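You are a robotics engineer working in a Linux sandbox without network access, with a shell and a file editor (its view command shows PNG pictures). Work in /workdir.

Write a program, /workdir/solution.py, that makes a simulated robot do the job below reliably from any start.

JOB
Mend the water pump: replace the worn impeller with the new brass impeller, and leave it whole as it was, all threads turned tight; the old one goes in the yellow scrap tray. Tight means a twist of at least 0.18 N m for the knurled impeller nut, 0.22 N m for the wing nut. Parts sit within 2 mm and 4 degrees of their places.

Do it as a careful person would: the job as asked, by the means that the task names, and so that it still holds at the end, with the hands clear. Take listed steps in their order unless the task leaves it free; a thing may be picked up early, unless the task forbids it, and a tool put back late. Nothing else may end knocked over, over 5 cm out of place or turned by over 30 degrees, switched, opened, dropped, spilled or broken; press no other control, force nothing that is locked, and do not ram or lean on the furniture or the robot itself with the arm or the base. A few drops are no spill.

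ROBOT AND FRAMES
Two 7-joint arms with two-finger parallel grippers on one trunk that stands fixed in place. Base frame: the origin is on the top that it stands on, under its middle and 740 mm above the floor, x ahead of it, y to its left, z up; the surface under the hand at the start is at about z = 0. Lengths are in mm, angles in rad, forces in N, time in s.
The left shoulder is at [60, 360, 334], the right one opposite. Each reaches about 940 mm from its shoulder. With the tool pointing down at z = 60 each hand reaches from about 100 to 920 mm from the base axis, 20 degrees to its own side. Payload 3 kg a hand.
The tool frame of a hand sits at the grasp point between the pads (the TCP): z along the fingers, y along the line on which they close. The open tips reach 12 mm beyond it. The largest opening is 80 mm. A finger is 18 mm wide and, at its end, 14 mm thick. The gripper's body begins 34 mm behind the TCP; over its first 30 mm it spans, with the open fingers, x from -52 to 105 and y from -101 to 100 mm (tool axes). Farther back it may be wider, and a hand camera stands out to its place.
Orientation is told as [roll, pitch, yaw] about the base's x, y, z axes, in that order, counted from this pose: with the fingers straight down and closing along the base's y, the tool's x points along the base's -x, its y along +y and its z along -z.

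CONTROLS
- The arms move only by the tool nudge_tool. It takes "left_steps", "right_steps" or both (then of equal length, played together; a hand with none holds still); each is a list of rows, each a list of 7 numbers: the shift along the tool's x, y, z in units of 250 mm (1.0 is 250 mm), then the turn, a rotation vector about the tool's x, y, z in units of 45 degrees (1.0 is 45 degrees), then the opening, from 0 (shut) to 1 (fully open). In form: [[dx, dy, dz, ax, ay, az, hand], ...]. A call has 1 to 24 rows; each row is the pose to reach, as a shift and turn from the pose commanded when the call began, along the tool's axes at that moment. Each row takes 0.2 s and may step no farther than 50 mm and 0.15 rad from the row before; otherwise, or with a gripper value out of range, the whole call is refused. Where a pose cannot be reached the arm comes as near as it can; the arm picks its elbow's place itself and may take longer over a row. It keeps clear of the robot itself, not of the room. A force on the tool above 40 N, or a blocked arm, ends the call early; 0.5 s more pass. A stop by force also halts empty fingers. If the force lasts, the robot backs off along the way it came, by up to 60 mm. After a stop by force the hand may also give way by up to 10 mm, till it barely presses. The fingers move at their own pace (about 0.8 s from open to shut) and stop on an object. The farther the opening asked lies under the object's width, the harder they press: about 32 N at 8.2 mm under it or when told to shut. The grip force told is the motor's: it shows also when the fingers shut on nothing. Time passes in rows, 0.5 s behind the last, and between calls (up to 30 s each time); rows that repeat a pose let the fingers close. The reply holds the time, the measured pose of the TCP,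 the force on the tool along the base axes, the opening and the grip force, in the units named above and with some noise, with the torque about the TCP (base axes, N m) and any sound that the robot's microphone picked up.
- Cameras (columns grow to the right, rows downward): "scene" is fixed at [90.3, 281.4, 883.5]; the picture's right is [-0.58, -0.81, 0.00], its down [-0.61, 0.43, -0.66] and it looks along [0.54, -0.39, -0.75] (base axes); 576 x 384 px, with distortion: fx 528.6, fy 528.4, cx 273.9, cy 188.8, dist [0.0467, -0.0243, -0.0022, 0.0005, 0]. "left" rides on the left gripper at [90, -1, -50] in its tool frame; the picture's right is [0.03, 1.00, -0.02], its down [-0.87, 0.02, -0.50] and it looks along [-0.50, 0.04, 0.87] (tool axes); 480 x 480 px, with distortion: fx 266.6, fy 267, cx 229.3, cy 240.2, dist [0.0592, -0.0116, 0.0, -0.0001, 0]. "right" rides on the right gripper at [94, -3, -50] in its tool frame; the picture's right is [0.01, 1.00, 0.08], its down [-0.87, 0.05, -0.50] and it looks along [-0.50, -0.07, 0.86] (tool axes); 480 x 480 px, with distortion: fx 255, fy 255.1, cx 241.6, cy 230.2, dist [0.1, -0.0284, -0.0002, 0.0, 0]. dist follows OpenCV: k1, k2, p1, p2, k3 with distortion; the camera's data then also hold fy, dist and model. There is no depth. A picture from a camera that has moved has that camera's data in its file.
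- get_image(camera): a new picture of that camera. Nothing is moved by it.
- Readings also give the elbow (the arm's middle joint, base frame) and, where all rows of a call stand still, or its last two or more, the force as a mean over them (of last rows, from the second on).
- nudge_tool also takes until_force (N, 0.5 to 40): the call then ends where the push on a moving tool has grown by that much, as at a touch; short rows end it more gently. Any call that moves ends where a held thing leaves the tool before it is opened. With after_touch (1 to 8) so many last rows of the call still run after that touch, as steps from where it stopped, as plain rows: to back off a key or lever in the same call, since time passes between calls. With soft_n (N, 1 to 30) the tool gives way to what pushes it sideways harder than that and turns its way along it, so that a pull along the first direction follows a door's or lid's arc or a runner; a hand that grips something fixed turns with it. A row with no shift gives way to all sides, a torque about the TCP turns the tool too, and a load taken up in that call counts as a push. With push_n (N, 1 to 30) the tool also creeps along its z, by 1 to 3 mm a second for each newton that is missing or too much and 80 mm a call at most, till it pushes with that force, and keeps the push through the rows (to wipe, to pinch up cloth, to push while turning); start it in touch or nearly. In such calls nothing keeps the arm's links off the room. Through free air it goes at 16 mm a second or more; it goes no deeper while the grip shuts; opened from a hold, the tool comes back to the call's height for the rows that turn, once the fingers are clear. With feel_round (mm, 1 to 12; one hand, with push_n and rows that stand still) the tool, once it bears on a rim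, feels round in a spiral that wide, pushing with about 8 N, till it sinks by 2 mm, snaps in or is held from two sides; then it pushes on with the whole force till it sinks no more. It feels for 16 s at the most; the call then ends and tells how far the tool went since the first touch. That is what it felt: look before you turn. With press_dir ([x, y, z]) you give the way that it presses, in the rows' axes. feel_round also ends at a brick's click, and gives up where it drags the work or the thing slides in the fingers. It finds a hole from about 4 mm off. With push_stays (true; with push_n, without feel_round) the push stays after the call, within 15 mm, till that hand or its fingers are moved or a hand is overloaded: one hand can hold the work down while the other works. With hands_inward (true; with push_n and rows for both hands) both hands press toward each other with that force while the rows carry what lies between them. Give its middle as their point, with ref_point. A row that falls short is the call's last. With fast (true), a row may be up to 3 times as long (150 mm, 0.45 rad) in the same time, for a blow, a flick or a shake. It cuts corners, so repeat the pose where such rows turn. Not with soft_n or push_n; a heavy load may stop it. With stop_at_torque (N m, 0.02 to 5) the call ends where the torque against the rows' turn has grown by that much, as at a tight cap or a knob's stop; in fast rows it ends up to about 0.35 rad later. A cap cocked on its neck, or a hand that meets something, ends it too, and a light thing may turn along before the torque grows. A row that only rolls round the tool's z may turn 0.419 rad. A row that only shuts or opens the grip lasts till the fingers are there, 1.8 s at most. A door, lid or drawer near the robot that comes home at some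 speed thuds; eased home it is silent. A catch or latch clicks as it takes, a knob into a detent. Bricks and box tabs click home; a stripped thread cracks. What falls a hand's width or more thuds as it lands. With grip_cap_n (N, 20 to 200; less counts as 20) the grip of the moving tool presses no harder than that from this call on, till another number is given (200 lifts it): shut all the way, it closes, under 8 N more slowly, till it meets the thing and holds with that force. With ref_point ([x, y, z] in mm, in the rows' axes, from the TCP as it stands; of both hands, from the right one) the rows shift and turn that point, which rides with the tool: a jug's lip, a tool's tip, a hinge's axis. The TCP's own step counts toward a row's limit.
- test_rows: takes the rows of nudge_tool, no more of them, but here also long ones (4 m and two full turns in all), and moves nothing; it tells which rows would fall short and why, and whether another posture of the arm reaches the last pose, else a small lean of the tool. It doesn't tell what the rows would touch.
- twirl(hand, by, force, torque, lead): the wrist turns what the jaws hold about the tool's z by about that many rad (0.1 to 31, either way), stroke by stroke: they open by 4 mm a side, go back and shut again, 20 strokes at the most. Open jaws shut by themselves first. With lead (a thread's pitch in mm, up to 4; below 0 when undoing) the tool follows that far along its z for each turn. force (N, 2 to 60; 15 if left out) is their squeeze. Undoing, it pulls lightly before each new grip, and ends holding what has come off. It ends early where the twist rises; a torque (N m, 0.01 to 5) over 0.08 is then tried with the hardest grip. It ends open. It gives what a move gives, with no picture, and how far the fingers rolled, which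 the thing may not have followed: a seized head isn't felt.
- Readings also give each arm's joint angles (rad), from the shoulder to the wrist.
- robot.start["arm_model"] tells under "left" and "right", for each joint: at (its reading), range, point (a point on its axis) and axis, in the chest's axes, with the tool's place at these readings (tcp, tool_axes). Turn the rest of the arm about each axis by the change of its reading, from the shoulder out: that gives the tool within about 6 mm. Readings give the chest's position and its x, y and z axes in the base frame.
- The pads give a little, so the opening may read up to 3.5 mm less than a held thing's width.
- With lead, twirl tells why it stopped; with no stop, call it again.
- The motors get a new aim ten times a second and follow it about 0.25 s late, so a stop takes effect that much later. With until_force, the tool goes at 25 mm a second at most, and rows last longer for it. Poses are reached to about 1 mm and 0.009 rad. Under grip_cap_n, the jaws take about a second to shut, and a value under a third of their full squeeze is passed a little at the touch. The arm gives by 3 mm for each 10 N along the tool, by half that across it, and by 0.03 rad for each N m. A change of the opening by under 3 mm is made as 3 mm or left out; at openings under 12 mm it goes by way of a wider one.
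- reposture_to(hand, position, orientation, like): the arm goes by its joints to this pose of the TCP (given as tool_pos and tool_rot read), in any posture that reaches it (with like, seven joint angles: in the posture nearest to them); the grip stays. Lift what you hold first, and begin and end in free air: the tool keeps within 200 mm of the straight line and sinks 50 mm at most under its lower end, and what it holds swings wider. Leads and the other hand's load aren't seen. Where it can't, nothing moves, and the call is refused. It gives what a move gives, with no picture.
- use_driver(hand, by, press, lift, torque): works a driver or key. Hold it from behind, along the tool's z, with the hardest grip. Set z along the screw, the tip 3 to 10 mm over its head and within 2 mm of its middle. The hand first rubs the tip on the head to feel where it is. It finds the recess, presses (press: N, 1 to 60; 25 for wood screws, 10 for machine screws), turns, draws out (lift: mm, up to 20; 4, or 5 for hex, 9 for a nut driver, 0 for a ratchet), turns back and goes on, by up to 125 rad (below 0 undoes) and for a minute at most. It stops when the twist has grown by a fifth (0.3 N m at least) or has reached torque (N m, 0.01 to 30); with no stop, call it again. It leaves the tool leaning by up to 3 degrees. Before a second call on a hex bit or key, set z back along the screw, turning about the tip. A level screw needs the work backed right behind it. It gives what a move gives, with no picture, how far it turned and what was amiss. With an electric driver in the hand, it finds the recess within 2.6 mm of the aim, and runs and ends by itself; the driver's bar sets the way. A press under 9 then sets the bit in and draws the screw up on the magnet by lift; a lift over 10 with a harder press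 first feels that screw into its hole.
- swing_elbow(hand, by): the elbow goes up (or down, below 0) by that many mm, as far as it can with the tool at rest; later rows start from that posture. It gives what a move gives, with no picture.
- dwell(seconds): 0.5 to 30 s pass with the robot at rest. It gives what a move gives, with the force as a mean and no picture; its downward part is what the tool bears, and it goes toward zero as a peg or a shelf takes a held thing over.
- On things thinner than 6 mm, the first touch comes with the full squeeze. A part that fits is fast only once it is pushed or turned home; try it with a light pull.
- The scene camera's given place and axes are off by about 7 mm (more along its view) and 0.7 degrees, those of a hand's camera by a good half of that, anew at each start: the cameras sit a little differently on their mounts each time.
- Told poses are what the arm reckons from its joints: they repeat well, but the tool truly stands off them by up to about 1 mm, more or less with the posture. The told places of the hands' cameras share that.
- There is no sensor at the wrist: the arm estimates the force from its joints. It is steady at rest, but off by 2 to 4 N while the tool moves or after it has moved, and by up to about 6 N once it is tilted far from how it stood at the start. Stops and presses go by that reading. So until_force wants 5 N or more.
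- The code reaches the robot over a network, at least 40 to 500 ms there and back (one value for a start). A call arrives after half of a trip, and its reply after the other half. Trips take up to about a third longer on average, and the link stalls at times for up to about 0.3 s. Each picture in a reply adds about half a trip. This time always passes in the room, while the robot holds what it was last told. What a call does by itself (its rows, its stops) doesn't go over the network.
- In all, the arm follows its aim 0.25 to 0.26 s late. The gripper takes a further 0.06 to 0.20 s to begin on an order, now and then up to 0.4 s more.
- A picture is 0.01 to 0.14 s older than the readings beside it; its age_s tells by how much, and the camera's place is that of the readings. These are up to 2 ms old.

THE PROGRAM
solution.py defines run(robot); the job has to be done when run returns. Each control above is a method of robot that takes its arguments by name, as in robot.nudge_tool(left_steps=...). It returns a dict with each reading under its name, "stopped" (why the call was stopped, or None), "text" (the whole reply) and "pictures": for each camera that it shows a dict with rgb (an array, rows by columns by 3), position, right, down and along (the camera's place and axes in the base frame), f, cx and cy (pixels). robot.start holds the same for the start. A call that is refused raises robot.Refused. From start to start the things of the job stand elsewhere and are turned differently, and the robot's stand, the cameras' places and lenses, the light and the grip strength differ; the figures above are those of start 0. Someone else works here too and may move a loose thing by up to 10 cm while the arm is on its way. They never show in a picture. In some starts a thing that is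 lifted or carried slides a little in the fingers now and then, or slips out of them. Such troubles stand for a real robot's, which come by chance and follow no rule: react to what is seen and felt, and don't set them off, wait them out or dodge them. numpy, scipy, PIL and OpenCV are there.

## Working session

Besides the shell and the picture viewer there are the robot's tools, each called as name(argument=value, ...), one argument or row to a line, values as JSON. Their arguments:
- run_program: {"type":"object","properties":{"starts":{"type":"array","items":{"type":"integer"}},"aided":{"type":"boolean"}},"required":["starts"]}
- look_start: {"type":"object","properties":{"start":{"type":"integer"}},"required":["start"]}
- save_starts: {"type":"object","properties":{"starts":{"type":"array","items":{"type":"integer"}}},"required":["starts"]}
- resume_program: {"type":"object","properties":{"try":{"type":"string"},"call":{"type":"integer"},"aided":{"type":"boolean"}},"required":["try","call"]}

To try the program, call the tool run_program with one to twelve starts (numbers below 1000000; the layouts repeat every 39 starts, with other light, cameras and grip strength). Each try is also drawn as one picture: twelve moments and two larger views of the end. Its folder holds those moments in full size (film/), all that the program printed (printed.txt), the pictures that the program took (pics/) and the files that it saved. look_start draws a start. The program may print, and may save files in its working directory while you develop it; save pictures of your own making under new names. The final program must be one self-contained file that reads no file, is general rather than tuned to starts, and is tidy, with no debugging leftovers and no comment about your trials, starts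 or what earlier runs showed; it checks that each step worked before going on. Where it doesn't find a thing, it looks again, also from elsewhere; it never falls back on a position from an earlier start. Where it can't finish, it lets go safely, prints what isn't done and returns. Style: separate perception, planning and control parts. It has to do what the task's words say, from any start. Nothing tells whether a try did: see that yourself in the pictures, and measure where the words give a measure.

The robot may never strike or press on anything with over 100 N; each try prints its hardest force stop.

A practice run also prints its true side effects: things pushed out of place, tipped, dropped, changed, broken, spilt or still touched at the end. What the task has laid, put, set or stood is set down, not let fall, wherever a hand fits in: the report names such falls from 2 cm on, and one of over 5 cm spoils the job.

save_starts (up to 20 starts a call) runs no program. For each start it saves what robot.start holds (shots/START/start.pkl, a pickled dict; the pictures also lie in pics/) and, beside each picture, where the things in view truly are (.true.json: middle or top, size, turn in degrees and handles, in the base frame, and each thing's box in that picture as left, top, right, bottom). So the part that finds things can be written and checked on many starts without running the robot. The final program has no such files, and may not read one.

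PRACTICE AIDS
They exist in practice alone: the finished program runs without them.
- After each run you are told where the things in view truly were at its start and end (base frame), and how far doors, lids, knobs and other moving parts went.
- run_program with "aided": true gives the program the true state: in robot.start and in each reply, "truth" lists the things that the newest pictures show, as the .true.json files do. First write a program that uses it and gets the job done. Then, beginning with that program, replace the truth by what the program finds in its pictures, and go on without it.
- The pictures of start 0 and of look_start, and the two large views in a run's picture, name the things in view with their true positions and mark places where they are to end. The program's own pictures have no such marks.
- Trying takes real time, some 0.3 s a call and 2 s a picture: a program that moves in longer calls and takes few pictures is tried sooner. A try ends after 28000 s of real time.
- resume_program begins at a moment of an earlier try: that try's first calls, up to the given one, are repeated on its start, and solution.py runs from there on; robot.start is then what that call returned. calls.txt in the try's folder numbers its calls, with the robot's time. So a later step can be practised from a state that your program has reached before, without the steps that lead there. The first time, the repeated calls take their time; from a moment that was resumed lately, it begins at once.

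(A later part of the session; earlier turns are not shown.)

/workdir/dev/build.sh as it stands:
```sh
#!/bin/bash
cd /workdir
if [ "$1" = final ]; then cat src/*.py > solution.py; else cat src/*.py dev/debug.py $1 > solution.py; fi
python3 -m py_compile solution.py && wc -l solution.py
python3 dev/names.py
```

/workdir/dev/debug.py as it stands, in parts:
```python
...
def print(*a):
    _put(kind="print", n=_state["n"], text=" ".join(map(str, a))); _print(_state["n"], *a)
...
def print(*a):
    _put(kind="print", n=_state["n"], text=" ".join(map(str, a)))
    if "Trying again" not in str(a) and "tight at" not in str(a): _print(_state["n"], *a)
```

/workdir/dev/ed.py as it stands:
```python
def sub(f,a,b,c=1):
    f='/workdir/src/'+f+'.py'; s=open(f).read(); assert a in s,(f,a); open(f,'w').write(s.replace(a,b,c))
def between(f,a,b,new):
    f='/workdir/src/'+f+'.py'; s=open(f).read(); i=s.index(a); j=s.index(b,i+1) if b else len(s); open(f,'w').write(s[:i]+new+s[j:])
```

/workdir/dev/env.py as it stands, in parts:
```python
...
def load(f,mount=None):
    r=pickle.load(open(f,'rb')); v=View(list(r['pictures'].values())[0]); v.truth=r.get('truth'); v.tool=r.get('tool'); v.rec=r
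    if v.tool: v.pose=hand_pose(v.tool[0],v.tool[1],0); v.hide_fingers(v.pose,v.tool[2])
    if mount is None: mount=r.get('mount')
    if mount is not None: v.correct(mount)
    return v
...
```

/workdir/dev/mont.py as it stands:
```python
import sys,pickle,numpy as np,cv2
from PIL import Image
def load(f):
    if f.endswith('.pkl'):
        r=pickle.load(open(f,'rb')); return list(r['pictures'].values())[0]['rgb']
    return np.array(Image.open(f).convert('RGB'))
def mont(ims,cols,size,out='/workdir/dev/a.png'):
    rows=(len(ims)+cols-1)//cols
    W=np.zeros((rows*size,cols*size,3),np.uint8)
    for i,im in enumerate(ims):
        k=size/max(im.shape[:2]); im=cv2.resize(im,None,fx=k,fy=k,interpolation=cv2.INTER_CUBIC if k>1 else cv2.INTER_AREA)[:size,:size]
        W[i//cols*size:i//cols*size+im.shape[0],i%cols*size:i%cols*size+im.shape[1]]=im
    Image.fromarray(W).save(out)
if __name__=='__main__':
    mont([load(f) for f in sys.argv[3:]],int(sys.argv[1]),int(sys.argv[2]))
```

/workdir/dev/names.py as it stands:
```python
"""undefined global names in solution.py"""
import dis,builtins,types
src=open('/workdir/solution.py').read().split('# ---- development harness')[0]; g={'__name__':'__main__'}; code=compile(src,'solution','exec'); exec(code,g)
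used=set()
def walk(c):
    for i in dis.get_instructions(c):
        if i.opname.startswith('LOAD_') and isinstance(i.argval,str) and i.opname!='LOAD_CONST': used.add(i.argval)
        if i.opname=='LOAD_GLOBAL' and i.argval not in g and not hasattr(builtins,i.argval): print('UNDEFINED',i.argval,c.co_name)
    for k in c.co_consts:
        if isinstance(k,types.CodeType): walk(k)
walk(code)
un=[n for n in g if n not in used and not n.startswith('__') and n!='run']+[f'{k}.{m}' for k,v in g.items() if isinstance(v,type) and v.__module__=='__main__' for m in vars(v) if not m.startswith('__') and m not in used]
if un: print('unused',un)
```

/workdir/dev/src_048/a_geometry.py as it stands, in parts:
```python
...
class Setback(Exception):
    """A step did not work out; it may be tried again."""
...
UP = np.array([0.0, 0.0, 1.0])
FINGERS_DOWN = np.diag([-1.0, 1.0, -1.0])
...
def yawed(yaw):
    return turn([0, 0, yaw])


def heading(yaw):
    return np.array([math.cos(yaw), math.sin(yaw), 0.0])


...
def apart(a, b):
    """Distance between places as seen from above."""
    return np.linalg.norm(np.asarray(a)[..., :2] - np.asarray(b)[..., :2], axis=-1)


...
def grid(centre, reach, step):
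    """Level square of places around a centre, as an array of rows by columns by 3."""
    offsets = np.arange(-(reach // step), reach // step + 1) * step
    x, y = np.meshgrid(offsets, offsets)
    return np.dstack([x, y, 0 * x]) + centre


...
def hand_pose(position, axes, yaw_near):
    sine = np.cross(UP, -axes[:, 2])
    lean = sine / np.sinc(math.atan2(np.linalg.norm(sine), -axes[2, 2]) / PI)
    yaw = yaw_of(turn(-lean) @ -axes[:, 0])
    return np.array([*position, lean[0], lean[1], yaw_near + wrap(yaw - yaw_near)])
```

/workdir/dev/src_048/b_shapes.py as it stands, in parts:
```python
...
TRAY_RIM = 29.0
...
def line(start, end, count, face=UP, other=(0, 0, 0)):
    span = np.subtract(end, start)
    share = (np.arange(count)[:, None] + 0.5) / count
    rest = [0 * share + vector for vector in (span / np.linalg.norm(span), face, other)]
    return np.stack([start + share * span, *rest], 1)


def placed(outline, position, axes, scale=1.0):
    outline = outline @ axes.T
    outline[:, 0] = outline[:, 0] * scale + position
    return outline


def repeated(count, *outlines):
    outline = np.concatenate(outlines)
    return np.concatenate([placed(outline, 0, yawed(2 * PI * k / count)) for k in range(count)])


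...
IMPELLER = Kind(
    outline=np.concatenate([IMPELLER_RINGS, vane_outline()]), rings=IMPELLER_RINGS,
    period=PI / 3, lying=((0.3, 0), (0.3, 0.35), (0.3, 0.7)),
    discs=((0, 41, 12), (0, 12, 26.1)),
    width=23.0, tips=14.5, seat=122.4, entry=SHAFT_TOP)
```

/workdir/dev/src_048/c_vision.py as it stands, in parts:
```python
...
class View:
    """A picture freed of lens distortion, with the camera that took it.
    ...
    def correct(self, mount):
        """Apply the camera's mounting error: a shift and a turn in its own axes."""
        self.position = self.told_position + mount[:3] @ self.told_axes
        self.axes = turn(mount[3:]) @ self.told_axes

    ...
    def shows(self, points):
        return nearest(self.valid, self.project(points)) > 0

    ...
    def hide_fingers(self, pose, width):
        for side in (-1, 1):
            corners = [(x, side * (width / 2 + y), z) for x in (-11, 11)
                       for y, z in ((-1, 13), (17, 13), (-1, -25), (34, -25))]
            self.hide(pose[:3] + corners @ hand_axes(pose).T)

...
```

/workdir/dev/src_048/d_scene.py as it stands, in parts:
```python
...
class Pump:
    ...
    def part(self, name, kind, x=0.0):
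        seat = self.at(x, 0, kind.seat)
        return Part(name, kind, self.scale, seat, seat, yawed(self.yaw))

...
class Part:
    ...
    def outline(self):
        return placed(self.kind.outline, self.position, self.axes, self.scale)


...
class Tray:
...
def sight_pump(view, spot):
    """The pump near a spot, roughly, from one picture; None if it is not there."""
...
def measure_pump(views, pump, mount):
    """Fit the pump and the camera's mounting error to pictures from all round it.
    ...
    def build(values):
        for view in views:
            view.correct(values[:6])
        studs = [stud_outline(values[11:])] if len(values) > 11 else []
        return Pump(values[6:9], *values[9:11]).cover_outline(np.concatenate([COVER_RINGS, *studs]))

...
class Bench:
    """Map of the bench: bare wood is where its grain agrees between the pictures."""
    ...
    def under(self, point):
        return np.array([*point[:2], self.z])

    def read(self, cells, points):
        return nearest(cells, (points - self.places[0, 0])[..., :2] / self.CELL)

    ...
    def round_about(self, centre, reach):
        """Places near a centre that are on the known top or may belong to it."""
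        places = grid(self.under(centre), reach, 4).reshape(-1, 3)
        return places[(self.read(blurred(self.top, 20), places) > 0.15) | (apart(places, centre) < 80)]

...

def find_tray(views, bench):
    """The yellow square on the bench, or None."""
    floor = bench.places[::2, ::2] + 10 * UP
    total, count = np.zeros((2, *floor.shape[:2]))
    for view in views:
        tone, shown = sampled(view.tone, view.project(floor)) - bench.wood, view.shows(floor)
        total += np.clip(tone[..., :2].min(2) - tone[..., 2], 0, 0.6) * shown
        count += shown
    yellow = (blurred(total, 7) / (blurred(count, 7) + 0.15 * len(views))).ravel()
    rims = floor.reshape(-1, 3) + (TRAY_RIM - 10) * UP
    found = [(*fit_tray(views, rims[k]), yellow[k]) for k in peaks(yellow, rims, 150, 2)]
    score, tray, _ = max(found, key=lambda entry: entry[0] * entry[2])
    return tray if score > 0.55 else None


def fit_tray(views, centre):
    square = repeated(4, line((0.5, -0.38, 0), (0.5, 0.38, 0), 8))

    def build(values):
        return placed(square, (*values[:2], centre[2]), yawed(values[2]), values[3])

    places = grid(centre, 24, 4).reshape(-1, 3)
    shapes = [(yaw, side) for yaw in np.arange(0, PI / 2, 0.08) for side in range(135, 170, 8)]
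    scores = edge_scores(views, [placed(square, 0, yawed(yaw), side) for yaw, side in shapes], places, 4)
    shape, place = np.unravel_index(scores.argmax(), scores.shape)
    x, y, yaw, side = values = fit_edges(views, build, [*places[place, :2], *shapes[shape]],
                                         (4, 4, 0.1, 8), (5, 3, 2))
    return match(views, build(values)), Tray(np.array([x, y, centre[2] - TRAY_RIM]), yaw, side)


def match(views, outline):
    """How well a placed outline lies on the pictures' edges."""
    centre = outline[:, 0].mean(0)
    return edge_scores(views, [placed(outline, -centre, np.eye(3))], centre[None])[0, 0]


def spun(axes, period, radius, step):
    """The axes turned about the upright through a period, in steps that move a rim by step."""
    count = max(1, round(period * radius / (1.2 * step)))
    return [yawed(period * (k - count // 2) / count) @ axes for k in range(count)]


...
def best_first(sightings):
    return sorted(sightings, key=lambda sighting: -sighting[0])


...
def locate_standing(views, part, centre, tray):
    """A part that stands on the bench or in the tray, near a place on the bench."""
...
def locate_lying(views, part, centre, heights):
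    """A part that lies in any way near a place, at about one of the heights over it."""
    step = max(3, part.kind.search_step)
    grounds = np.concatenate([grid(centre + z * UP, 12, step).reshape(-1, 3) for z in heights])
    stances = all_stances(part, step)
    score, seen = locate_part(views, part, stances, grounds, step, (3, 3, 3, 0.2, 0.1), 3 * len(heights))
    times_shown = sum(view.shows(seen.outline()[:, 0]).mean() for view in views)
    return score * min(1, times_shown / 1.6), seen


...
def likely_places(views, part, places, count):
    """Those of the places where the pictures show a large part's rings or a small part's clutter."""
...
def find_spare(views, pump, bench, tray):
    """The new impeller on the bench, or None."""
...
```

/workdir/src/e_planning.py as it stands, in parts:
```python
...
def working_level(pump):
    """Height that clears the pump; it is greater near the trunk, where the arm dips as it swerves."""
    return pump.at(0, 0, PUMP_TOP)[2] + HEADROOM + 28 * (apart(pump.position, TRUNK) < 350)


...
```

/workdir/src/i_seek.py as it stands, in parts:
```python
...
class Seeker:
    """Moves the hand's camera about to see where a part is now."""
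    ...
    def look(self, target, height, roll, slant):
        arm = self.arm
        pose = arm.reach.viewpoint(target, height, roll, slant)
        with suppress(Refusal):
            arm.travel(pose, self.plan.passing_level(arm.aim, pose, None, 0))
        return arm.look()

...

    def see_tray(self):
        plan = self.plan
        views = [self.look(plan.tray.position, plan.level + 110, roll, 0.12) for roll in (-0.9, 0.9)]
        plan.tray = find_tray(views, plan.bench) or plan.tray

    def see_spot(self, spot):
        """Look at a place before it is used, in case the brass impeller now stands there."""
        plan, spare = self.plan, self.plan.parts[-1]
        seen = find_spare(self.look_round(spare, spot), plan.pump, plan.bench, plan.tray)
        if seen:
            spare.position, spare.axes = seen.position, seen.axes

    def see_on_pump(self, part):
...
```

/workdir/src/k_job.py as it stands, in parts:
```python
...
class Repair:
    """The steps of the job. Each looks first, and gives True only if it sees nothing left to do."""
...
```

View /workdir/dev/a.png

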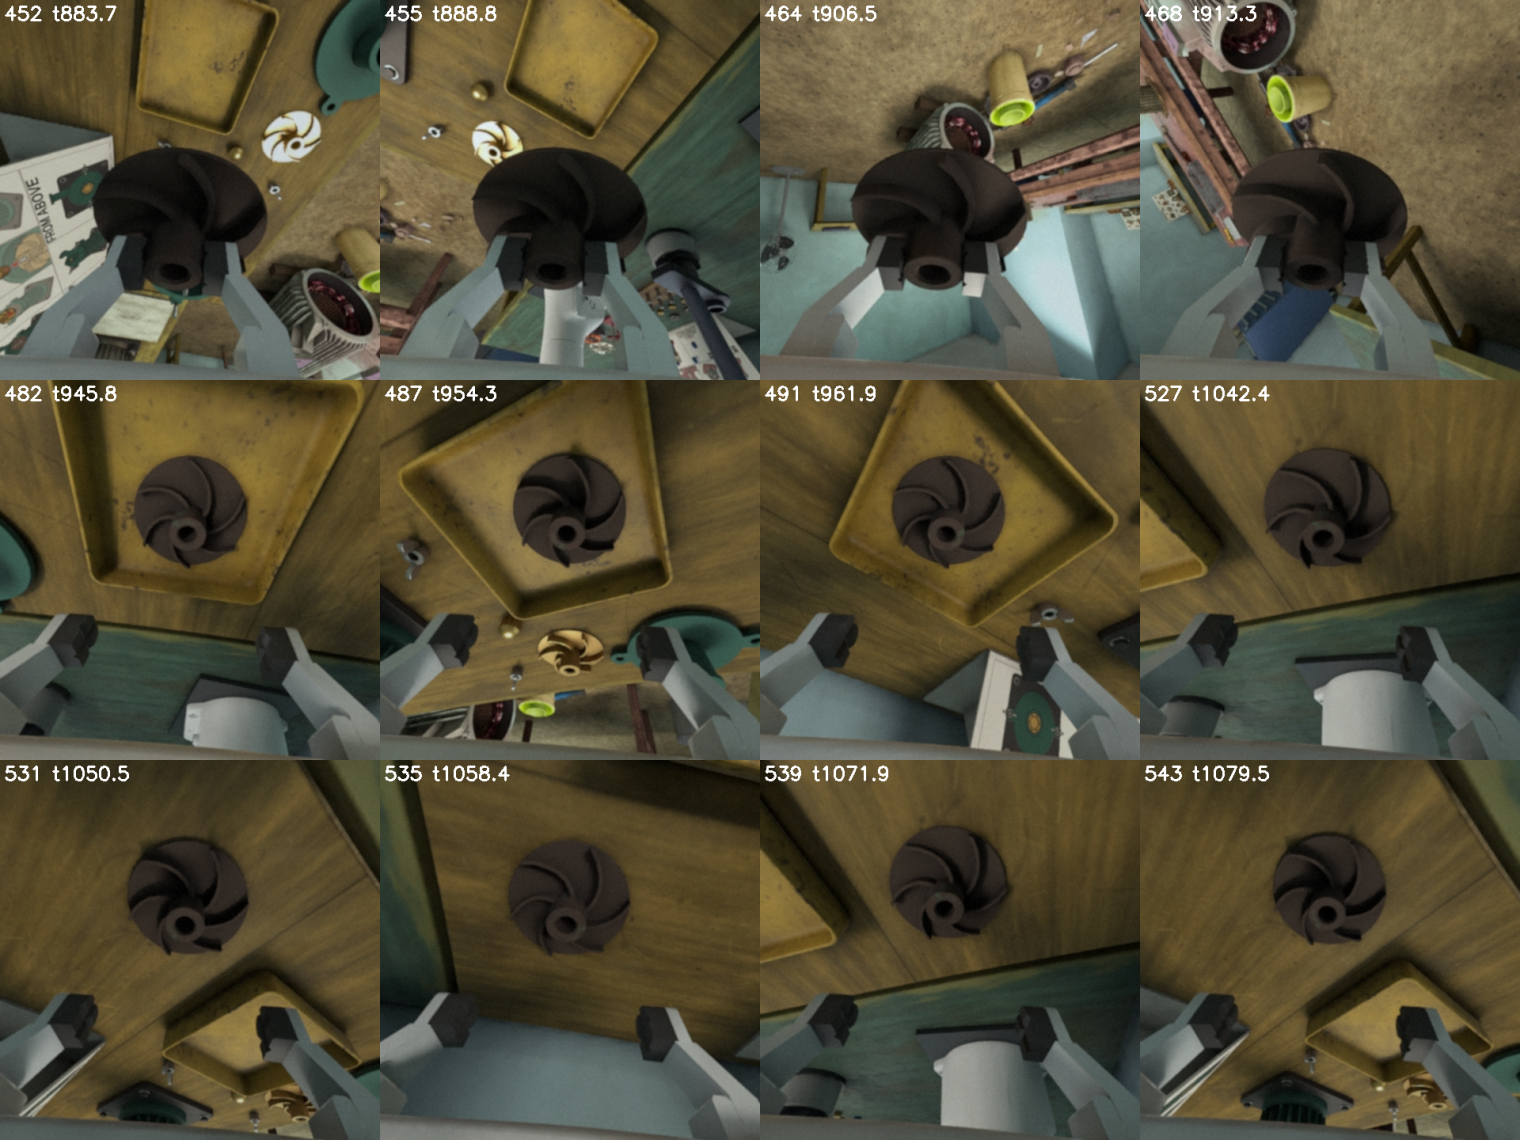

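```bash
cd /workdir; cat src/g_survey.py; cat src/a_geometry.py | sed -n 1,102p; cat runs/055_start240/pics/504_right.json; cat dev/t_tray.py | head -40; cat dev/inside.py
```

```text
# --------------------------------------------------------------------------------------
# Control: the survey
# --------------------------------------------------------------------------------------

class Survey:
    """Finds the pump, chooses the arm to work with, and looks over the bench."""
    SHIFTS = np.array([(0, 0, 0), (60, 90, 0), (-70, 50, 0)])   # each round looks from elsewhere

    def __init__(self, robot):
        self.robot = robot
        self.arms = [Arm(robot, side) for side in ("left", "right")]
        self.arm = None
        self.level = 380.0
        self.shifts = iter(self.SHIFTS)

    def choose_arm(self, *places):
        """Take the arm that reaches the places best, and get the other out of its way."""
        arm, idle = sorted(self.arms, key=lambda arm: arm.reach.effort(places).max())
        if arm is not self.arm:
            idle.fold_away(places[0])
        self.arm = arm
        arm.opening = WIDEST

    def look(self, target, height, roll, slant, tilt=0.0):
        with suppress(Refusal):
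            self.arm.travel(self.arm.reach.viewpoint(target, height, roll, slant, tilt), self.level)
        return self.arm.look()

    def find_pump(self):
        """Look closely at the likeliest places, one after the other, till the pump is seen."""
        views = [View(picture) for picture in self.robot.start["pictures"].values()]
        tried = []
        while len(tried) < 8:
            spot = next(spot for spot in pump_candidates(views, 30)
                        if all(apart(spot, other) > 50 for other in tried))
            tried.append(spot)
            self.choose_arm(spot)
            for roll in (-self.arm.reach.roll_middle, self.arm.reach.roll_middle):
                views.append(self.look(spot + PUMP_TOP * UP, 240, roll, 0.35))
                pump = sight_pump(views[-1], spot)
                if pump:
                    return pump
            views.append(View(self.robot.get_image(camera="scene")["pictures"]["scene"]))
        raise GiveUp("the pump was not found")

    def circle(self, pump):
        """Look at the pump from all round; measure it and the hand's camera."""
        arm = self.arm
        way = np.sign(arm.reach.roll_middle)
        middle = max(np.linalg.norm(pump.position) - 150, 275) * heading(yaw_of(pump.position))
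        middle += yawed(pump.yaw) @ next(self.shifts)
        self.level = 330.0
        wide = [self.look(middle, height, way * roll, slant, tilt) for roll, (height, slant, tilt)
                in zip(np.linspace(-2.2, 2.2, 6), 3 * [(380, 0.52, 0), (415, 0.07, 0.45)])]
        pump, mount = measure_pump(wide, pump, arm.mount)
        self.level = working_level(pump)
        close = [self.look(pump.at(0, 0, PUMP_TOP), height, way * roll, slant) for roll, (height, slant)
                 in zip(np.linspace(2.2, -2.2, 4), 2 * [(120, 0.55), (95, 0.7)])]
        pump, arm.mount = measure_pump(wide + close, pump, mount)
        return pump, wide, close

    def map_out(self):
        """Measure the pump, map the bench and find the loose things; return a planner for them."""
        pump = self.find_pump()
        self.choose_arm(pump.at(-STUD_OFFSET, 0, 0), pump.at(STUD_OFFSET, 0, 0))
        pump, wide, close = self.circle(pump)
        self.arm.reach.wall_side = heading(pump.yaw - PI / 2)
        bench = Bench(wide + close, pump)
        tray = find_tray(wide, bench)
        if not tray:
            raise Setback("the scrap tray is not in sight")
        spare = find_spare(wide, pump, bench, tray)
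        if not spare:
            raise Setback("the brass impeller is not in sight")
        bench.add_top(tray.holds(bench.places) | (apart(bench.places, spare.position) < 50))
        return Planner(self.arm.reach, pump, bench, tray, [*pump.parts(), spare])

    def recover(self):
        if self.arm:
            self.arm.go(self.arm.reach.raised(self.arm.aim, self.level), stride=15)


"""Mend the water pump: open it, change the impeller for the brass one, and close it tight.

Lengths are in mm, angles in rad, and places in the robot's base frame. A hand pose is the
vector (x, y, z, lean x, lean y, yaw): fingers down, turned by yaw, then tipped by the lean.
"""

import math
from contextlib import suppress
from dataclasses import dataclass, replace
from functools import partial

import cv2
import numpy as np
from scipy.optimize import least_squares
from scipy.spatial.transform import Rotation


class Setback(Exception):
    """A step did not work out; it may be tried again."""


class Refusal(Setback):
    """The robot would not make a move."""


class GiveUp(Exception):
    """The job cannot be finished."""


# --------------------------------------------------------------------------------------
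# Geometry
# --------------------------------------------------------------------------------------

PI = math.pi
UP = np.array([0.0, 0.0, 1.0])
FINGERS_DOWN = np.diag([-1.0, 1.0, -1.0])


def turn(vector):
    return Rotation.from_rotvec(vector).as_matrix()


def yawed(yaw):
    return turn([0, 0, yaw])


def heading(yaw):
    return np.array([math.cos(yaw), math.sin(yaw), 0.0])


def yaw_of(vector):
    return math.atan2(vector[1], vector[0])


def wrap(angle, period=2 * PI):
    return (angle + period / 2) % period - period / 2


def angle_between(a, b, opposite):
    """The angle between two sides of a triangle."""
    return math.acos(min(max((a * a + b * b - opposite ** 2) / (2 * a * b), -1), 1))


def apart(a, b):
    """Distance between places as seen from above."""
    return np.linalg.norm(np.asarray(a)[..., :2] - np.asarray(b)[..., :2], axis=-1)


def outermost(points, way):
    """The middle of those points that stand out farthest in a direction."""
    return points[points @ way > (points @ way).max() - 1.5].mean(0)


def grid(centre, reach, step):
    """Level square of places around a centre, as an array of rows by columns by 3."""
    offsets = np.arange(-(reach // step), reach // step + 1) * step
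    x, y = np.meshgrid(offsets, offsets)
    return np.dstack([x, y, 0 * x]) + centre


def upright_pose(position, yaw):
    return np.array([*position, 0.0, 0.0, yaw])


def changed(pose, rise=0.0, z=None, yaw=None):
    pose = np.array(pose, float)
    pose[2] = (pose[2] if z is None else z) + rise
    pose[5] = pose[5] if yaw is None else yaw
    return pose


def hand_axes(pose):
    return turn([pose[3], pose[4], 0]) @ yawed(pose[5]) @ FINGERS_DOWN


def hand_pose(position, axes, yaw_near):
    sine = np.cross(UP, -axes[:, 2])
    lean = sine / np.sinc(math.atan2(np.linalg.norm(sine), -axes[2, 2]) / PI)
    yaw = yaw_of(turn(-lean) @ -axes[:, 0])
    return np.array([*position, lean[0], lean[1], yaw_near + wrap(yaw - yaw_near)])


{"position": [381.6, -187.9, 339.7], "right": [-0.3784, 0.9239, -0.0558], "down": [0.733, 0.3359, 0.5916], "along": [0.5654, 0.183, -0.8043], "f": 257.2, "cx": 240.3, "cy": 234.4, "fy": 257.8, "dist": [0.0742, -0.0194, 0.0024, 0.0003, 0], "model": "radial", "age_s": 0.015}from env import *
import env
_f=fit_tray
def ft(v,c):
    r=_f(v,c); print('%.2f'%r[0],end=' '); return r
env.fit_tray=ft
for d in sum([sorted(glob.glob('/workdir/runs/'+a)) for a in sys.argv[1:]],[]):
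    R=records(d); pump,m=pump_of(R)
    V=[view_of(r) for r in pics(R,'survey')][-10:]
    for v in V: v.correct(m)
    b=Bench(V,pump); print(d[-11:],end=' ')
    for W in [V[:6]]+[[view_of(r)] for r in pics(R) if r['stack'][-3] in('scrap','put_in_tray')][:1]:
        t0=time.time(); t=find_tray(W,b); T=[x for v in W for x in v.truth if x['name']=='yellow scrap tray'][0]
        print(t and ((t.position-T['centre'])[:2].round(1),round(t.side-T['size'][0]),round(np.degrees(wrap(t.yaw-np.radians(T['yaw']),PI/2)))),'%.1fs'%(time.time()-t0),end=' | ')
    print()
import sys, glob, json, numpy as np, cv2
def proj(c, p):
    A=np.array([c['right'],c['down'],c['along']]); l=(np.asarray(p,float)-c['position'])@A.T
    return l[...,:2]/l[...,2:]*c['f']+[c['cx'],c['cy']], l[...,2]
def tile(run, mid):
    s=mid[2]/155.; best=None
    for f in sorted(glob.glob(f'../runs/{run}/pics/*.png'), key=lambda f:int(f.split('/')[-1].split('_')[0])):
        if 'scene' in f: continue
        try: c=json.load(open(f[:-3]+'json'))
        except Exception: continue
        a=np.arange(40)*np.pi/20; pts=np.c_[28*np.cos(a),28*np.sin(a),0*a]+[mid[0],mid[1],mid[2]-30]
        px,d=proj(c,pts)
        if d.min()<30 or d.mean()>230 or px.min()<0 or px.max()>479: continue
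        im=cv2.imread(f); v=im[px[:,1].astype(int),px[:,0].astype(int)].astype(float)
        if np.mean((v[:,2]>1.7*v[:,0])&(v[:,2]>60))>0.5: best=(f,im,c)
    if best is None: return np.zeros((320,320,3),np.uint8)
    f,im,c=best; p,d=proj(c,[mid[0],mid[1],mid[2]-20]); r=int(85*c['f']/d)
    t=cv2.resize(cv2.getRectSubPix(im,(2*r,2*r),tuple(map(float,p))),(320,320),interpolation=cv2.INTER_CUBIC)
    cv2.putText(t,run[4:]+' '+f.split('/')[-1][:-4],(4,18),0,0.55,(255,255,255),2); return t
R=eval(sys.argv[2]); T=[tile(f'{sys.argv[1]}_start{k}',v) for k,v in R.items()]
while len(T)%4: T.append(T[0]*0)
cv2.imwrite(f'inside_{sys.argv[1]}.png',np.vstack([np.hstack(T[i:i+4]) for i in range(0,len(T),4)]))
```

```bash
cd /workdir/dev; cat env.py; cat > replay.py <<'E'
"""Rebuild the survey of a clean run from its saved pictures."""
import sys,glob,json,pickle,os
from PIL import Image
import types
mod=types.ModuleType('sol'); sys.modules['sol']=mod
exec(compile(''.join(open(f).read() for f in sorted(glob.glob('/workdir/src/*.py'))),'sol','exec'),mod.__dict__)
from sol import *
np.set_printoptions(suppress=True,precision=2,linewidth=200)
def num(f): return int(f.split('/')[-1].split('_')[0])
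def files(run): return sorted([f for f in glob.glob(f'/workdir/runs/{run}/pics/*.png') if 'scene' not in f and num(f)],key=num)
def cam(f): return json.load(open(f[:-3]+'json'))
def tool_pose(f):
    c=cam(f); c0=cam(os.path.dirname(f)+'/000_'+f.split('_')[-1]); A=lambda c:np.array([c[k] for k in('right','down','along')])
    axes=A(c).T@A(c0)@FINGERS_DOWN
    return hand_pose(np.array(c['position'])-axes@(91,0,-50),axes,0)
def view(f,mount=None,width=80):
    v=View(dict(cam(f),rgb=np.array(Image.open(f).convert('RGB'))))
    if mount is not None: v.correct(mount)
    v.hide_fingers(tool_pose(f),width); return v
def survey(run):
    cache=f'/tmp/survey_{run}.pkl'
    if os.path.exists(cache): return pickle.load(open(cache,'rb'))
    F=files(run); z=[cam(f)['position'][2] for f in F]
    k=next(i for i in range(1,20) if all(z[i+j+1]>z[i+j]+15 for j in(0,2,4)))
    c=cam(F[k-1]); p=tool_pose(F[k-1]); spot=np.r_[(np.array(c['position'])+240*math.tan(.35)*heading(p[5]))[:2],0]
    pump=sight_pump(view(F[k-1]),spot)
    wide=[view(f) for f in F[k:k+6]]; pump,m=measure_pump(wide,pump,np.zeros(6))
    close=[view(f) for f in F[k+6:k+10]]; pump,m=measure_pump(wide+close,pump,m)
    bench=Bench(wide+close,pump); tray=find_tray(wide,bench)
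    out=pump,m,bench,tray,k; pickle.dump(out,open(cache,'wb')); return out
def tray_files(run,pump,tray):
    return [f for f in files(run)[10:] if apart(cam(f)['position'],tray.position)<90 and abs(cam(f)['position'][2]-tray.position[2]-working_level(pump)-110)<25]
E
cat > t_tray2.py <<'E'
from replay import *
import sol
_f=sol.fit_tray
def ft(v,c):
    r=_f(v,c); print('   cand',c[:2],'score %.2f'%r[0],r[1].position[:2],round(r[1].side)); return r
run='055_start240'
pump,m,bench,tray,k=survey(run); print(pump,tray,np.exp(bench.wood)-25)
sol.fit_tray=ft
T=tray_files(run,pump,tray); print([num(f) for f in T])
print(find_tray([view(f,m,23) for f in T[:2]],bench))
print(find_tray([view(f'/workdir/runs/{run}/pics/{n}_right.png',m,23) for n in (517,522)],bench))
E
python t_tray2.py
```

```text
import sys,glob,pickle,time
sys.path.insert(0,'/workdir/dev')
from mont import mont
for f in sorted(glob.glob('/workdir/src/*.py')): exec(compile(open(f).read(),f,'exec'),globals())
np.set_printoptions(suppress=True,precision=2,linewidth=220)
def load(f,mount=None):
    r=pickle.load(open(f,'rb')); v=View(list(r['pictures'].values())[0]); v.truth=r.get('truth'); v.tool=r.get('tool'); v.rec=r
    if v.tool: v.pose=hand_pose(v.tool[0],v.tool[1],0); v.hide_fingers(v.pose,v.tool[2])
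    if mount is None: mount=r.get('mount')
    if mount is not None: v.correct(mount)
    return v
def rgb(v): return (np.exp(v.tone)-25).round().clip(0,255).astype(np.uint8)
def draw(v,o,k=500,box=None,col=(255,0,0)):
    px,n,seen=v.edges_of(o)
    im=rgb(v); im[v.valid==0]=im[v.valid==0]*.7
    c=(px.max(0)+px.min(0))/2; h=int(box or (px.max(0)-px.min(0)).max()*.6+5)
    M=np.array([[k/2/h,0,k/2-c[0]*k/2/h],[0,k/2/h,k/2-c[1]*k/2/h]])
    im=cv2.warpAffine(im,M,(k,k),flags=cv2.INTER_CUBIC)
    for p in px[seen]: cv2.circle(im,tuple(int(round(a)) for a in M@[*p,1]),1,col,-1)
    return im
def TT(v,n,near=None):
    ts=[t for t in v.truth if n in t['name']]
    if not ts: return None
    near=v.tool[0] if near is None else near
    return min(ts,key=lambda t:np.linalg.norm(np.array(t['centre'])-near))
from lg import records,tr,foot
np.set_printoptions(suppress=True,precision=2,linewidth=220)
def view_of(r):
    p=dict(list(r['pics'].values())[0]); p['rgb']=cv2.imdecode(p['png'],1); v=View(p)
    if r['kw']['camera']!='scene': v.correct(r['mount']); v.hide_fingers(r['pose'],r['width'])
    v.rec=r; v.truth=r['rep'].get('truth'); v.pose=r['pose']; v.n=r['n']; return v
def pics(R,word=None): return [r for r in R if r['kind']=='call' and r['name']=='get_image' and (word is None or word in r['stack'])]
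def pump_of(R):
    d,m=[r for r in R if r['kind']=='see' and r['name']=='measure_pump'][-1]['result']; return Pump(**d),m
def kind_of(name): return WING_NUT if 'wing' in name else KNURLED_NUT if 'knurled' in name else COVER if 'cover' in name else IMPELLER
def part_of(d): return Part(d['name'],kind_of(d['name']),d['scale'],d['seat'],d['position'],d['axes'])
def start_of(R): return [r for r in R if r['kind']=='start'][0]['rep']
def survey_views(R):
    pump,m=pump_of(R); V=[]
    for r in (pics(R,'survey') or pics(R,'map_out'))[-10:]: r['mount']=m; V.append(view_of(r))
    return V
def planner_of(R,n=10**9):
    pump,m=pump_of(R); V=survey_views(R); b=Bench(V,pump); tray=find_tray(V[:6],b); P={}
    for r in R:
        if r['kind']=='see' and r['n']<=n and r['name'].startswith('locate') and r['stack'][-1]!='hunt' and r['result'][0]>.25 and 'check_hold' not in r['stack']: P[r['result'][1]['name']]=part_of(r['result'][1])
    b.add_top(tray.holds(b.places)|(apart(b.places,P['brass impeller'].position)<50))
    return Planner(Reach(start_of(R),V[0].rec['side']),pump,b,tray,list(P.values())),P
def drops(pat='026*'):
    for d in sorted(glob.glob('/workdir/runs/'+pat)):
        R=records(d); P=pics(R,'dropped'); seen=[]
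        for k in range(len(P)//4):
            V=[view_of(r) for r in P[4*k:4*k+4]]; name=['first wing nut','second wing nut','knurled nut'][k]
            ts=[t for v in V[::-1] for t in v.truth if t['name']==('wing nut' if k<2 else 'knurled impeller nut') and all(apart(t['centre'],o)>8 for o in seen) and (k or t['centre'][2]<100) and t['centre'][2]>-50]
            if ts: seen.append(ts[0]['centre']); yield d,R,name,V,ts[0]
def inspections(pat):
    for d in sorted(glob.glob('/workdir/runs/'+pat)):
        R=records(d); P=pics(R); pump,m=pump_of(R)
        for r in R:
            if r['kind']=='see' and r['name']=='locate_lying' and r['stack'][-1]=='inspect':
                Q=[q for q in P if q['n']<=r['n']][-3:]; p=part_of(r['result'][1]); t=tr(sum([q['rep']['truth'] for q in Q],[]),p.name,p.middle)
                yield d[-11:].strip('/'),r,Q,pump,p,t
Pump(position=array([705.55, -70.45,  -8.81]), yaw=np.float64(0.11739193307411538), scale=np.float64(1.1370083813447507)) Tray(position=array([ 416.17, -179.34,   -8.81]), yaw=np.float64(0.1169168972317049), side=np.float64(153.36053401152125)) [113.95  95.51  54.8 ]
[504, 507]
   cand [705.55 469.55] score 0.74 [686.87 457.31] 138
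   cand [ 400.55 -200.45] score 0.93 [ 416.23 -179.08] 154
Tray(position=array([686.87, 457.31,  -8.81]), yaw=np.float64(1.1549217906361453), side=np.float64(137.52878876598604))
   cand [465.55 529.55] score 0.25 [444.85 553.89] 141
   cand [715.55 529.55] score 0.18 [732.58 541.61] 138
None
```

```bash
cd /workdir/dev; nproc; cp -r ../src src_054; cat > t_tray3.py <<'E'
import os; os.environ['OMP_NUM_THREADS']=os.environ['OPENBLAS_NUM_THREADS']='1'
from replay import *
import sol
from multiprocessing import Pool
cv2.setNumThreads(1)
_f=sol.fit_tray; C=[]
def ft(v,c):
    r=_f(v,c); t=r[1]
    o=placed(repeated(4, line((0.5, -0.38, 0), (0.5, 0.38, 0), 8)),t.position+TRAY_RIM*UP,yawed(t.yaw),t.side)
    C.append((r[0],t,sum(x.shows(o[:,0]).mean() for x in v))); return r
def one(run):
    try: pump,m,bench,tray,k=survey(run)
    except Exception as e: return f'{run} survey? {e!r}'
    sol.fit_tray=ft; out=run[-3:]
    F=files(run); T=tray_files(run,pump,tray)
    for V in ([view(f,m) for f in F[k:k+6]],[view(f,m,23) for f in T[:2]]):
        if len(V)<2: out+=' | -'; continue
        C.clear(); t=find_tray(V,bench)
        out+=' | '+' '.join(f"{'T' if apart(c[1].position,tray.position)<10 else 'f'}{c[0]:.2f}/{c[2]:.1f}" for c in C)+('' if t and apart(t.position,tray.position)<5 else ' <<<<')
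    return out
runs=[d.split('/')[-1] for d in sorted(glob.glob('/workdir/runs/0[45][0-9]_start2[0-9][0-9]'))]
with Pool(os.cpu_count()) as p: print('\n'.join(p.map(one,runs,1)))
E
timeout 570 python t_tray3.py
```

```text
2
200 | T0.87/5.6 f0.12/6.0 | T0.90/1.4 f0.29/0.4
201 | T0.85/6.0 f0.44/0.5 | T0.93/1.9 f0.38/0.6
202 | T0.80/5.6 f0.16/6.0 | T0.94/1.7 f0.28/0.5
203 | T0.85/6.0 f0.19/6.0 | T0.92/1.6 f0.53/0.7
204 | T0.82/5.8 f0.10/6.0 | T0.92/2.0 f0.31/1.9
205 | T0.84/5.2 f0.12/6.0 | T0.94/1.3 f0.26/0.3
206 | T0.84/5.1 f0.59/0.6 | T0.94/1.3 f0.20/1.0
207 | T0.88/5.8 f0.79/0.5 | T0.88/2.0 f0.18/1.2
208 | T0.89/6.0 f0.15/5.9 | T0.93/1.4 f0.60/0.7
209 | T0.91/6.0 f0.50/0.9 | f0.53/0.5 T0.94/2.0
210 | T0.86/6.0 f0.55/1.0 | T0.96/1.4 f0.74/0.5
211 | T0.87/6.0 f0.27/6.0 | T0.93/1.8 f0.62/0.7
202 | T0.79/5.6 f0.18/6.0 | T0.94/1.7 f0.24/1.2
209 | T0.91/6.0 f0.49/0.9 | f0.56/0.5 T0.94/2.0
212 | T0.87/5.9 f0.15/6.0 | T0.91/1.6 f0.10/2.0
213 | T0.89/5.8 f0.60/1.0 | T0.93/1.2 f0.58/0.3
214 | T0.83/5.5 f0.22/6.0 | T0.95/1.4 f0.72/0.6
215 | T0.87/6.0 f0.52/0.9 | T0.87/1.3 f0.46/0.5
216 | T0.89/6.0 f0.67/0.8 | T0.95/1.3 f0.44/0.8
217 | T0.80/4.2 f0.48/0.8 | T0.88/1.4 f0.45/0.4
218 | T0.86/6.0 f0.27/6.0 | T0.92/1.7 f0.28/1.0
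219 | T0.89/5.7 f0.12/6.0 | T0.88/1.2 f0.24/2.0
220 | T0.87/6.0 f0.49/0.4 | T0.95/2.0 f0.61/0.6
221 | T0.84/6.0 f0.14/6.0 | T0.96/2.0 f0.37/0.9
222 | T0.88/6.0 f0.28/6.0 | T0.95/1.6 f0.32/0.9
223 | T0.87/6.0 f0.18/6.0 | T0.84/1.9 f0.23/1.1
224 | T0.84/5.7 f0.22/5.6 | T0.95/1.4 f0.34/1.6
225 | T0.85/5.9 f0.10/6.0 | T0.95/1.8 f0.38/0.5
226 | T0.86/5.6 f0.16/6.0 | T0.94/1.5 f0.17/0.8
051_start227 survey? StopIteration()
228 | T0.91/6.0 f0.73/0.7 | T0.95/2.0 f0.72/0.6
229 | T0.93/6.0 f0.13/6.0 | T0.91/1.9 f0.23/2.0
230 | T0.90/6.0 f0.58/0.7 | T0.95/1.5 f0.32/1.5
231 | T0.86/5.5 f0.36/1.2 | f0.70/0.5 T0.95/1.8
232 | T0.83/5.8 f0.14/6.0 | T0.95/2.0 f0.49/0.4
233 | T0.84/6.0 f0.27/6.0 | T0.87/2.0 f0.31/2.0
234 | T0.89/6.0 f0.18/6.0 | T0.95/1.4 f0.22/0.6
235 | T0.80/5.8 f0.18/4.9 | T0.91/1.8 f0.21/1.3
236 | T0.82/5.3 f0.13/6.0 | T0.94/1.6 f0.29/1.5
237 | T0.88/6.0 f0.14/5.0 | T0.94/1.4 f0.69/0.7
238 | T0.84/5.8 f0.24/6.0 | T0.92/1.8 f0.60/0.5
200 | T0.88/5.6 f0.13/6.0 | T0.93/1.4 f0.24/0.7
202 | T0.83/5.6 f0.19/6.0 | T0.93/1.7 f0.44/0.8
207 | T0.88/5.9 f0.69/0.4 | T0.89/2.0 f0.18/1.2
209 | T0.91/6.0 f0.49/0.9 | f0.54/0.5 T0.94/2.0
215 | T0.87/6.0 f0.48/0.8 | T0.77/1.4 f0.46/0.5
222 | T0.89/6.0 f0.29/6.0 | T0.94/1.6 f0.32/1.1
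053_start227 survey? StopIteration()
228 | T0.91/6.0 f0.20/6.0 | T0.95/2.0 f0.75/0.6
233 | T0.84/6.0 f0.27/6.0 | T0.90/2.0 f0.31/2.0
054_start266 survey? StopIteration()
267 | T0.89/6.0 f0.51/0.6 | T0.95/2.0 f0.16/1.8
268 | T0.87/5.3 f0.12/6.0 | T0.92/1.2 f0.22/2.0
269 | T0.86/6.0 f0.21/6.0 | T0.95/1.5 f0.26/1.4
270 | T0.81/6.0 f0.12/6.0 | T0.92/2.0 f0.36/0.5
271 | T0.87/4.9 f0.52/1.0 | T0.95/1.3 f0.54/1.0
272 | T0.90/5.8 f0.26/6.0 | T0.94/1.6 f0.38/1.5
273 | T0.90/5.9 f0.17/6.0 | T0.90/1.4 f0.36/0.5
274 | T0.86/6.0 f0.63/0.7 | T0.90/2.0 f0.19/1.5
275 | T0.85/5.3 f0.36/1.2 | T0.96/1.6 f0.36/1.5
276 | T0.92/6.0 f0.11/4.7 | T0.88/2.0 f0.78/0.5
277 | T0.83/6.0 f0.22/6.0 | T0.94/2.0 f0.24/2.0
239 | T0.82/5.9 f0.13/6.0 | T0.94/2.0 f0.32/0.4
240 | T0.79/5.8 f0.42/0.9 | f0.74/0.4 T0.93/1.5 <<<<
241 | T0.85/5.8 f0.12/6.0 | T0.92/2.0 f0.26/1.4
242 | T0.85/6.0 f0.16/6.0 | T0.92/1.2 f0.31/0.3
243 | T0.80/5.9 f0.48/0.8 | f0.64/0.6 T0.87/2.0
244 | T0.87/5.6 f0.12/6.0 | T0.94/1.4 f0.47/0.6
245 | T0.88/5.5 f0.20/6.0 | T0.95/1.4 f0.24/1.3
246 | T0.86/5.8 f0.08/6.0 | T0.89/1.9 f0.15/1.5
247 | T0.89/6.0 f0.44/1.0 | T0.93/2.0 f0.44/0.8
248 | T0.86/6.0 f0.76/0.6 | T0.89/2.0 f0.56/0.4
249 | T0.87/6.0 f0.56/1.0 | T0.87/1.8 f0.59/0.7
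250 | T0.90/6.0 f0.26/6.0 | T0.93/1.8 f0.74/0.6
```

```bash
cd /workdir/dev; python - <<'E'
from ed import *
sub('d_scene','''def find_tray(views, bench):
    """The yellow square on the bench, or None."""
    floor = bench.places[::2, ::2] + 10 * UP
''','''def find_tray(views, bench, centre, reach):
    """The yellow square on the bench, within reach of a centre, or None."""
    floor = grid(bench.under(centre) + 10 * UP, reach, 5)
''')
sub('d_scene','''    return match(views, build(values)), Tray(np.array([x, y, centre[2] - TRAY_RIM]), yaw, side)
''','''    score = match(views, build(values)) * coverage(views, build(values), 0.55 * len(views))
    return score, Tray(np.array([x, y, centre[2] - TRAY_RIM]), yaw, side)
''')
sub('d_scene','''def spun(axes''','''def coverage(views, outline, wanted):
    """How fully an outline lies in as many pictures as wanted, up to 1; a scrap of it fits anywhere."""
    return min(1, sum(view.shows(outline[:, 0]).mean() for view in views) / wanted)


def spun(axes''')
sub('d_scene','''    times_shown = sum(view.shows(seen.outline()[:, 0]).mean() for view in views)
    return score * min(1, times_shown / 1.6), seen
''','''    return score * coverage(views, seen.outline(), 1.6), seen
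''')
sub('g_survey','find_tray(wide, bench)','find_tray(wide, bench, pump.position, 600)')
between('i_seek','    def see_tray(self):','    def see_spot','''    def see_tray(self):
        """Look for the tray round its last place, and from higher up if it is not seen."""
        plan, place = self.plan, self.plan.tray.position
        for height, rolls in ((110, (-0.9, 0.9)), (170, (2.1, 0, -2.1))):
            views = [self.look(place, plan.level + height, roll, 0.12) for roll in rolls]
            tray = find_tray(views, plan.bench, place, 200)
            if tray:
                plan.tray = tray
                return
        raise Setback("the scrap tray is not in sight")

''')
E
sed -i 's/tray=find_tray(wide,bench)/tray=find_tray(wide,bench,pump.position,600)/' replay.py
python - <<'E'
import re
s=open('/workdir/dev/replay.py').read()
s=s.replace("if all(z[i+j+1]>z[i+j]+15 for j in(0,2,4)))","if min(z[i:i+6])>365 and z[i+6]<365 and z[i+7]<365)")
open('/workdir/dev/replay.py','w').write(s)
s=open('/workdir/dev/t_tray3.py').read()
s=s.replace("t=find_tray(V,bench)","t=find_tray(V,bench,*((pump.position,600) if len(V)>2 else (tray.position,200)))")
s=s.replace("with Pool(os.cpu_count()) as p: print('\\n'.join(p.map(one,runs,1)))","""with Pool(os.cpu_count()) as p: L=p.map(one,runs,1)
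import re
print([l for l in L if '<' in l or '?' in l or '| -' in l]); A=' '.join(L)
print(len(L),'true lowest',sorted(map(float,re.findall(r'T(0\\.\\d+)',A)))[:5],'false highest',sorted(map(float,re.findall(r'f(0\\.\\d+)',A)))[-5:])""")
open('/workdir/dev/t_tray3.py','w').write(s)
E
timeout 570 python t_tray3.py
```

```text
[]
74 true lowest [0.77, 0.79, 0.79, 0.79, 0.8] false highest [0.33, 0.35, 0.35, 0.38, 0.39]
```

```bash
cd /workdir/dev; cat > t_spot.py <<'E'
import os; os.environ['OMP_NUM_THREADS']=os.environ['OPENBLAS_NUM_THREADS']='1'
from replay import *
from multiprocessing import Pool
cv2.setNumThreads(1)
def one(run):
    try: pump,m,bench,tray,k=survey(run)
    except Exception as e: return f'{run} survey? {e!r}'
    F=files(run); sp=find_spare([view(f,m) for f in F[k:k+6]],pump,bench,tray); F=F[k+10:]
    T=np.array([np.array(cam(f)['position'])+75*heading(tool_pose(f)[5]) for f in F]); out=run[-3:]; n=0
    for i in range(len(F)-2):
        if apart(T[i:i+3],T[i]).max()<15 and apart(T[i],pump.position)>110 and n<4:
            n+=1; V=[view(f,m) for f in F[i:i+3]]; spare=pump.part('b',IMPELLER)
            S=best_first(locate_standing(V,spare,p,tray) for p in likely_places(V,spare,bench.round_about(pump.position,500),6))
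            t=[s for s in S if apart(s[1].position,sp.position)<8][:1]; f=[s for s in S if apart(s[1].position,sp.position)>=8][:1]
            out+=' | '+' '.join(f"{c}{s[0]:.2f}/{3*coverage(V,s[1].outline(),3):.1f}"+(f"@{apart(s[1].position,sp.position):.0f}" if c=='f' and s[0]>.3 else '') for c,L in(('T',t),('f',f)) for s in L)
    return out
runs=[d.split('/')[-1] for d in sorted(glob.glob('/workdir/runs/05[45]_start2[0-9][0-9]'))]
with Pool(2) as p: print('\n'.join(p.map(one,runs,1)))
E
timeout 570 python t_spot.py
```

```text
266 | f0.13/1.5 | f0.10/2.2 | f0.15/1.8 | f0.14/2.0
267 | f0.14/0.8 | T0.64/3.0 f0.09/3.0 | f0.14/1.4 | f0.12/1.4
268 | T0.70/1.7 f0.14/1.5 | T0.69/2.1 f0.14/2.4 | f0.09/1.7 | f0.13/0.8
269 | f0.11/1.6 | T0.65/2.2 f0.13/1.8 | f0.14/1.5 | T0.61/2.5 f0.12/1.9
270 | f0.14/1.4 | T0.63/2.4 f0.14/2.6 | T0.64/1.9 f0.11/1.3 | T0.67/2.6 f0.14/1.6
271 | T0.69/1.8 f0.17/2.2 | T0.65/1.8 f0.12/1.8 | f0.17/0.9 | f0.10/1.1
272 | f0.15/0.9 | T0.66/2.0 f0.11/2.2 | f0.18/0.8 | T0.68/2.3 f0.16/1.6
273 | T0.64/2.3 f0.15/1.1 | f0.10/1.6 | f0.11/1.6 | T0.59/2.4 f0.21/1.0
274 | f0.13/1.6 | f0.08/1.6 | f0.10/1.6 | T0.66/2.6 f0.09/2.0
275 | f0.11/1.7 | f0.18/1.2 | f0.12/1.6 | f0.18/1.1
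276
277 | f0.16/1.7 | T0.61/2.4 f0.11/1.2 | f0.14/1.1 | f0.14/1.3
239 | f0.13/2.0 | T0.64/2.3 f0.15/0.9 | f0.11/1.7 | T0.65/2.7 f0.15/1.7
240 | T0.58/2.1 f0.14/1.5 | f0.20/1.4 | f0.15/1.0 | T0.68/2.3 f0.13/2.0
241 | T0.67/2.6 f0.19/0.9 | T0.66/2.5 f0.12/1.8 | f0.12/1.1 | f0.13/2.1
242 | T0.67/1.9 f0.21/2.1 | f0.11/1.5 | T0.35/1.2 f0.19/1.3 | T0.33/1.2 f0.15/1.2
243 | T0.56/2.3 f0.15/1.7 | f0.10/1.8 | f0.15/1.7 | T0.71/2.6 f0.15/2.6
244 | f0.45/1.3@59 | f0.10/1.9 | f0.20/1.1 | f0.15/1.0
245 | T0.69/1.8 f0.10/1.8 | T0.67/1.9 f0.15/1.1 | f0.11/1.7 | T0.64/2.2 f0.15/1.0
246
247 | T0.69/2.0 f0.17/1.1 | f0.15/1.2 | f0.12/2.0 | T0.65/0.9 f0.18/1.7
248 | f0.09/2.0 | f0.16/1.5 | f0.16/1.2 | T0.65/2.2 f0.16/1.1
249 | T0.64/2.3 f0.08/2.2 | f0.08/2.0 | f0.17/0.7 | f0.10/1.9
250 | T0.65/2.4 f0.16/2.5 | f0.12/1.4 | f0.14/1.6 | T0.63/2.4 f0.17/1.2
```

```bash
cd /workdir; cat > dev/x_tray.py <<'E'

_steps = Repair.steps
Repair.steps = lambda s: _steps(s)[:5]
_see_tray = Seeker.see_tray
_find_tray = find_tray
_once = {"shift": True, "miss": 0}
def find_tray(views, *a):
    t = _find_tray(views, *a)
    print("tray", len(views), t and t.position.round())
    if _once["miss"]:
        _once["miss"] -= 1
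        return None
    return t
def _see(s):
    if _once["shift"]:
        _once["shift"] = False; _once["miss"] = 1
        s.plan.tray = replace(s.plan.tray, position=s.plan.tray.position + 100 * heading(s.plan.pump.position[0] * 7))
        print("shifted", s.plan.tray.position.round())
    _see_tray(s)
Seeker.see_tray = _see
E
dev/build.sh dev/x_tray.py
```

```text
2145 solution.py
```

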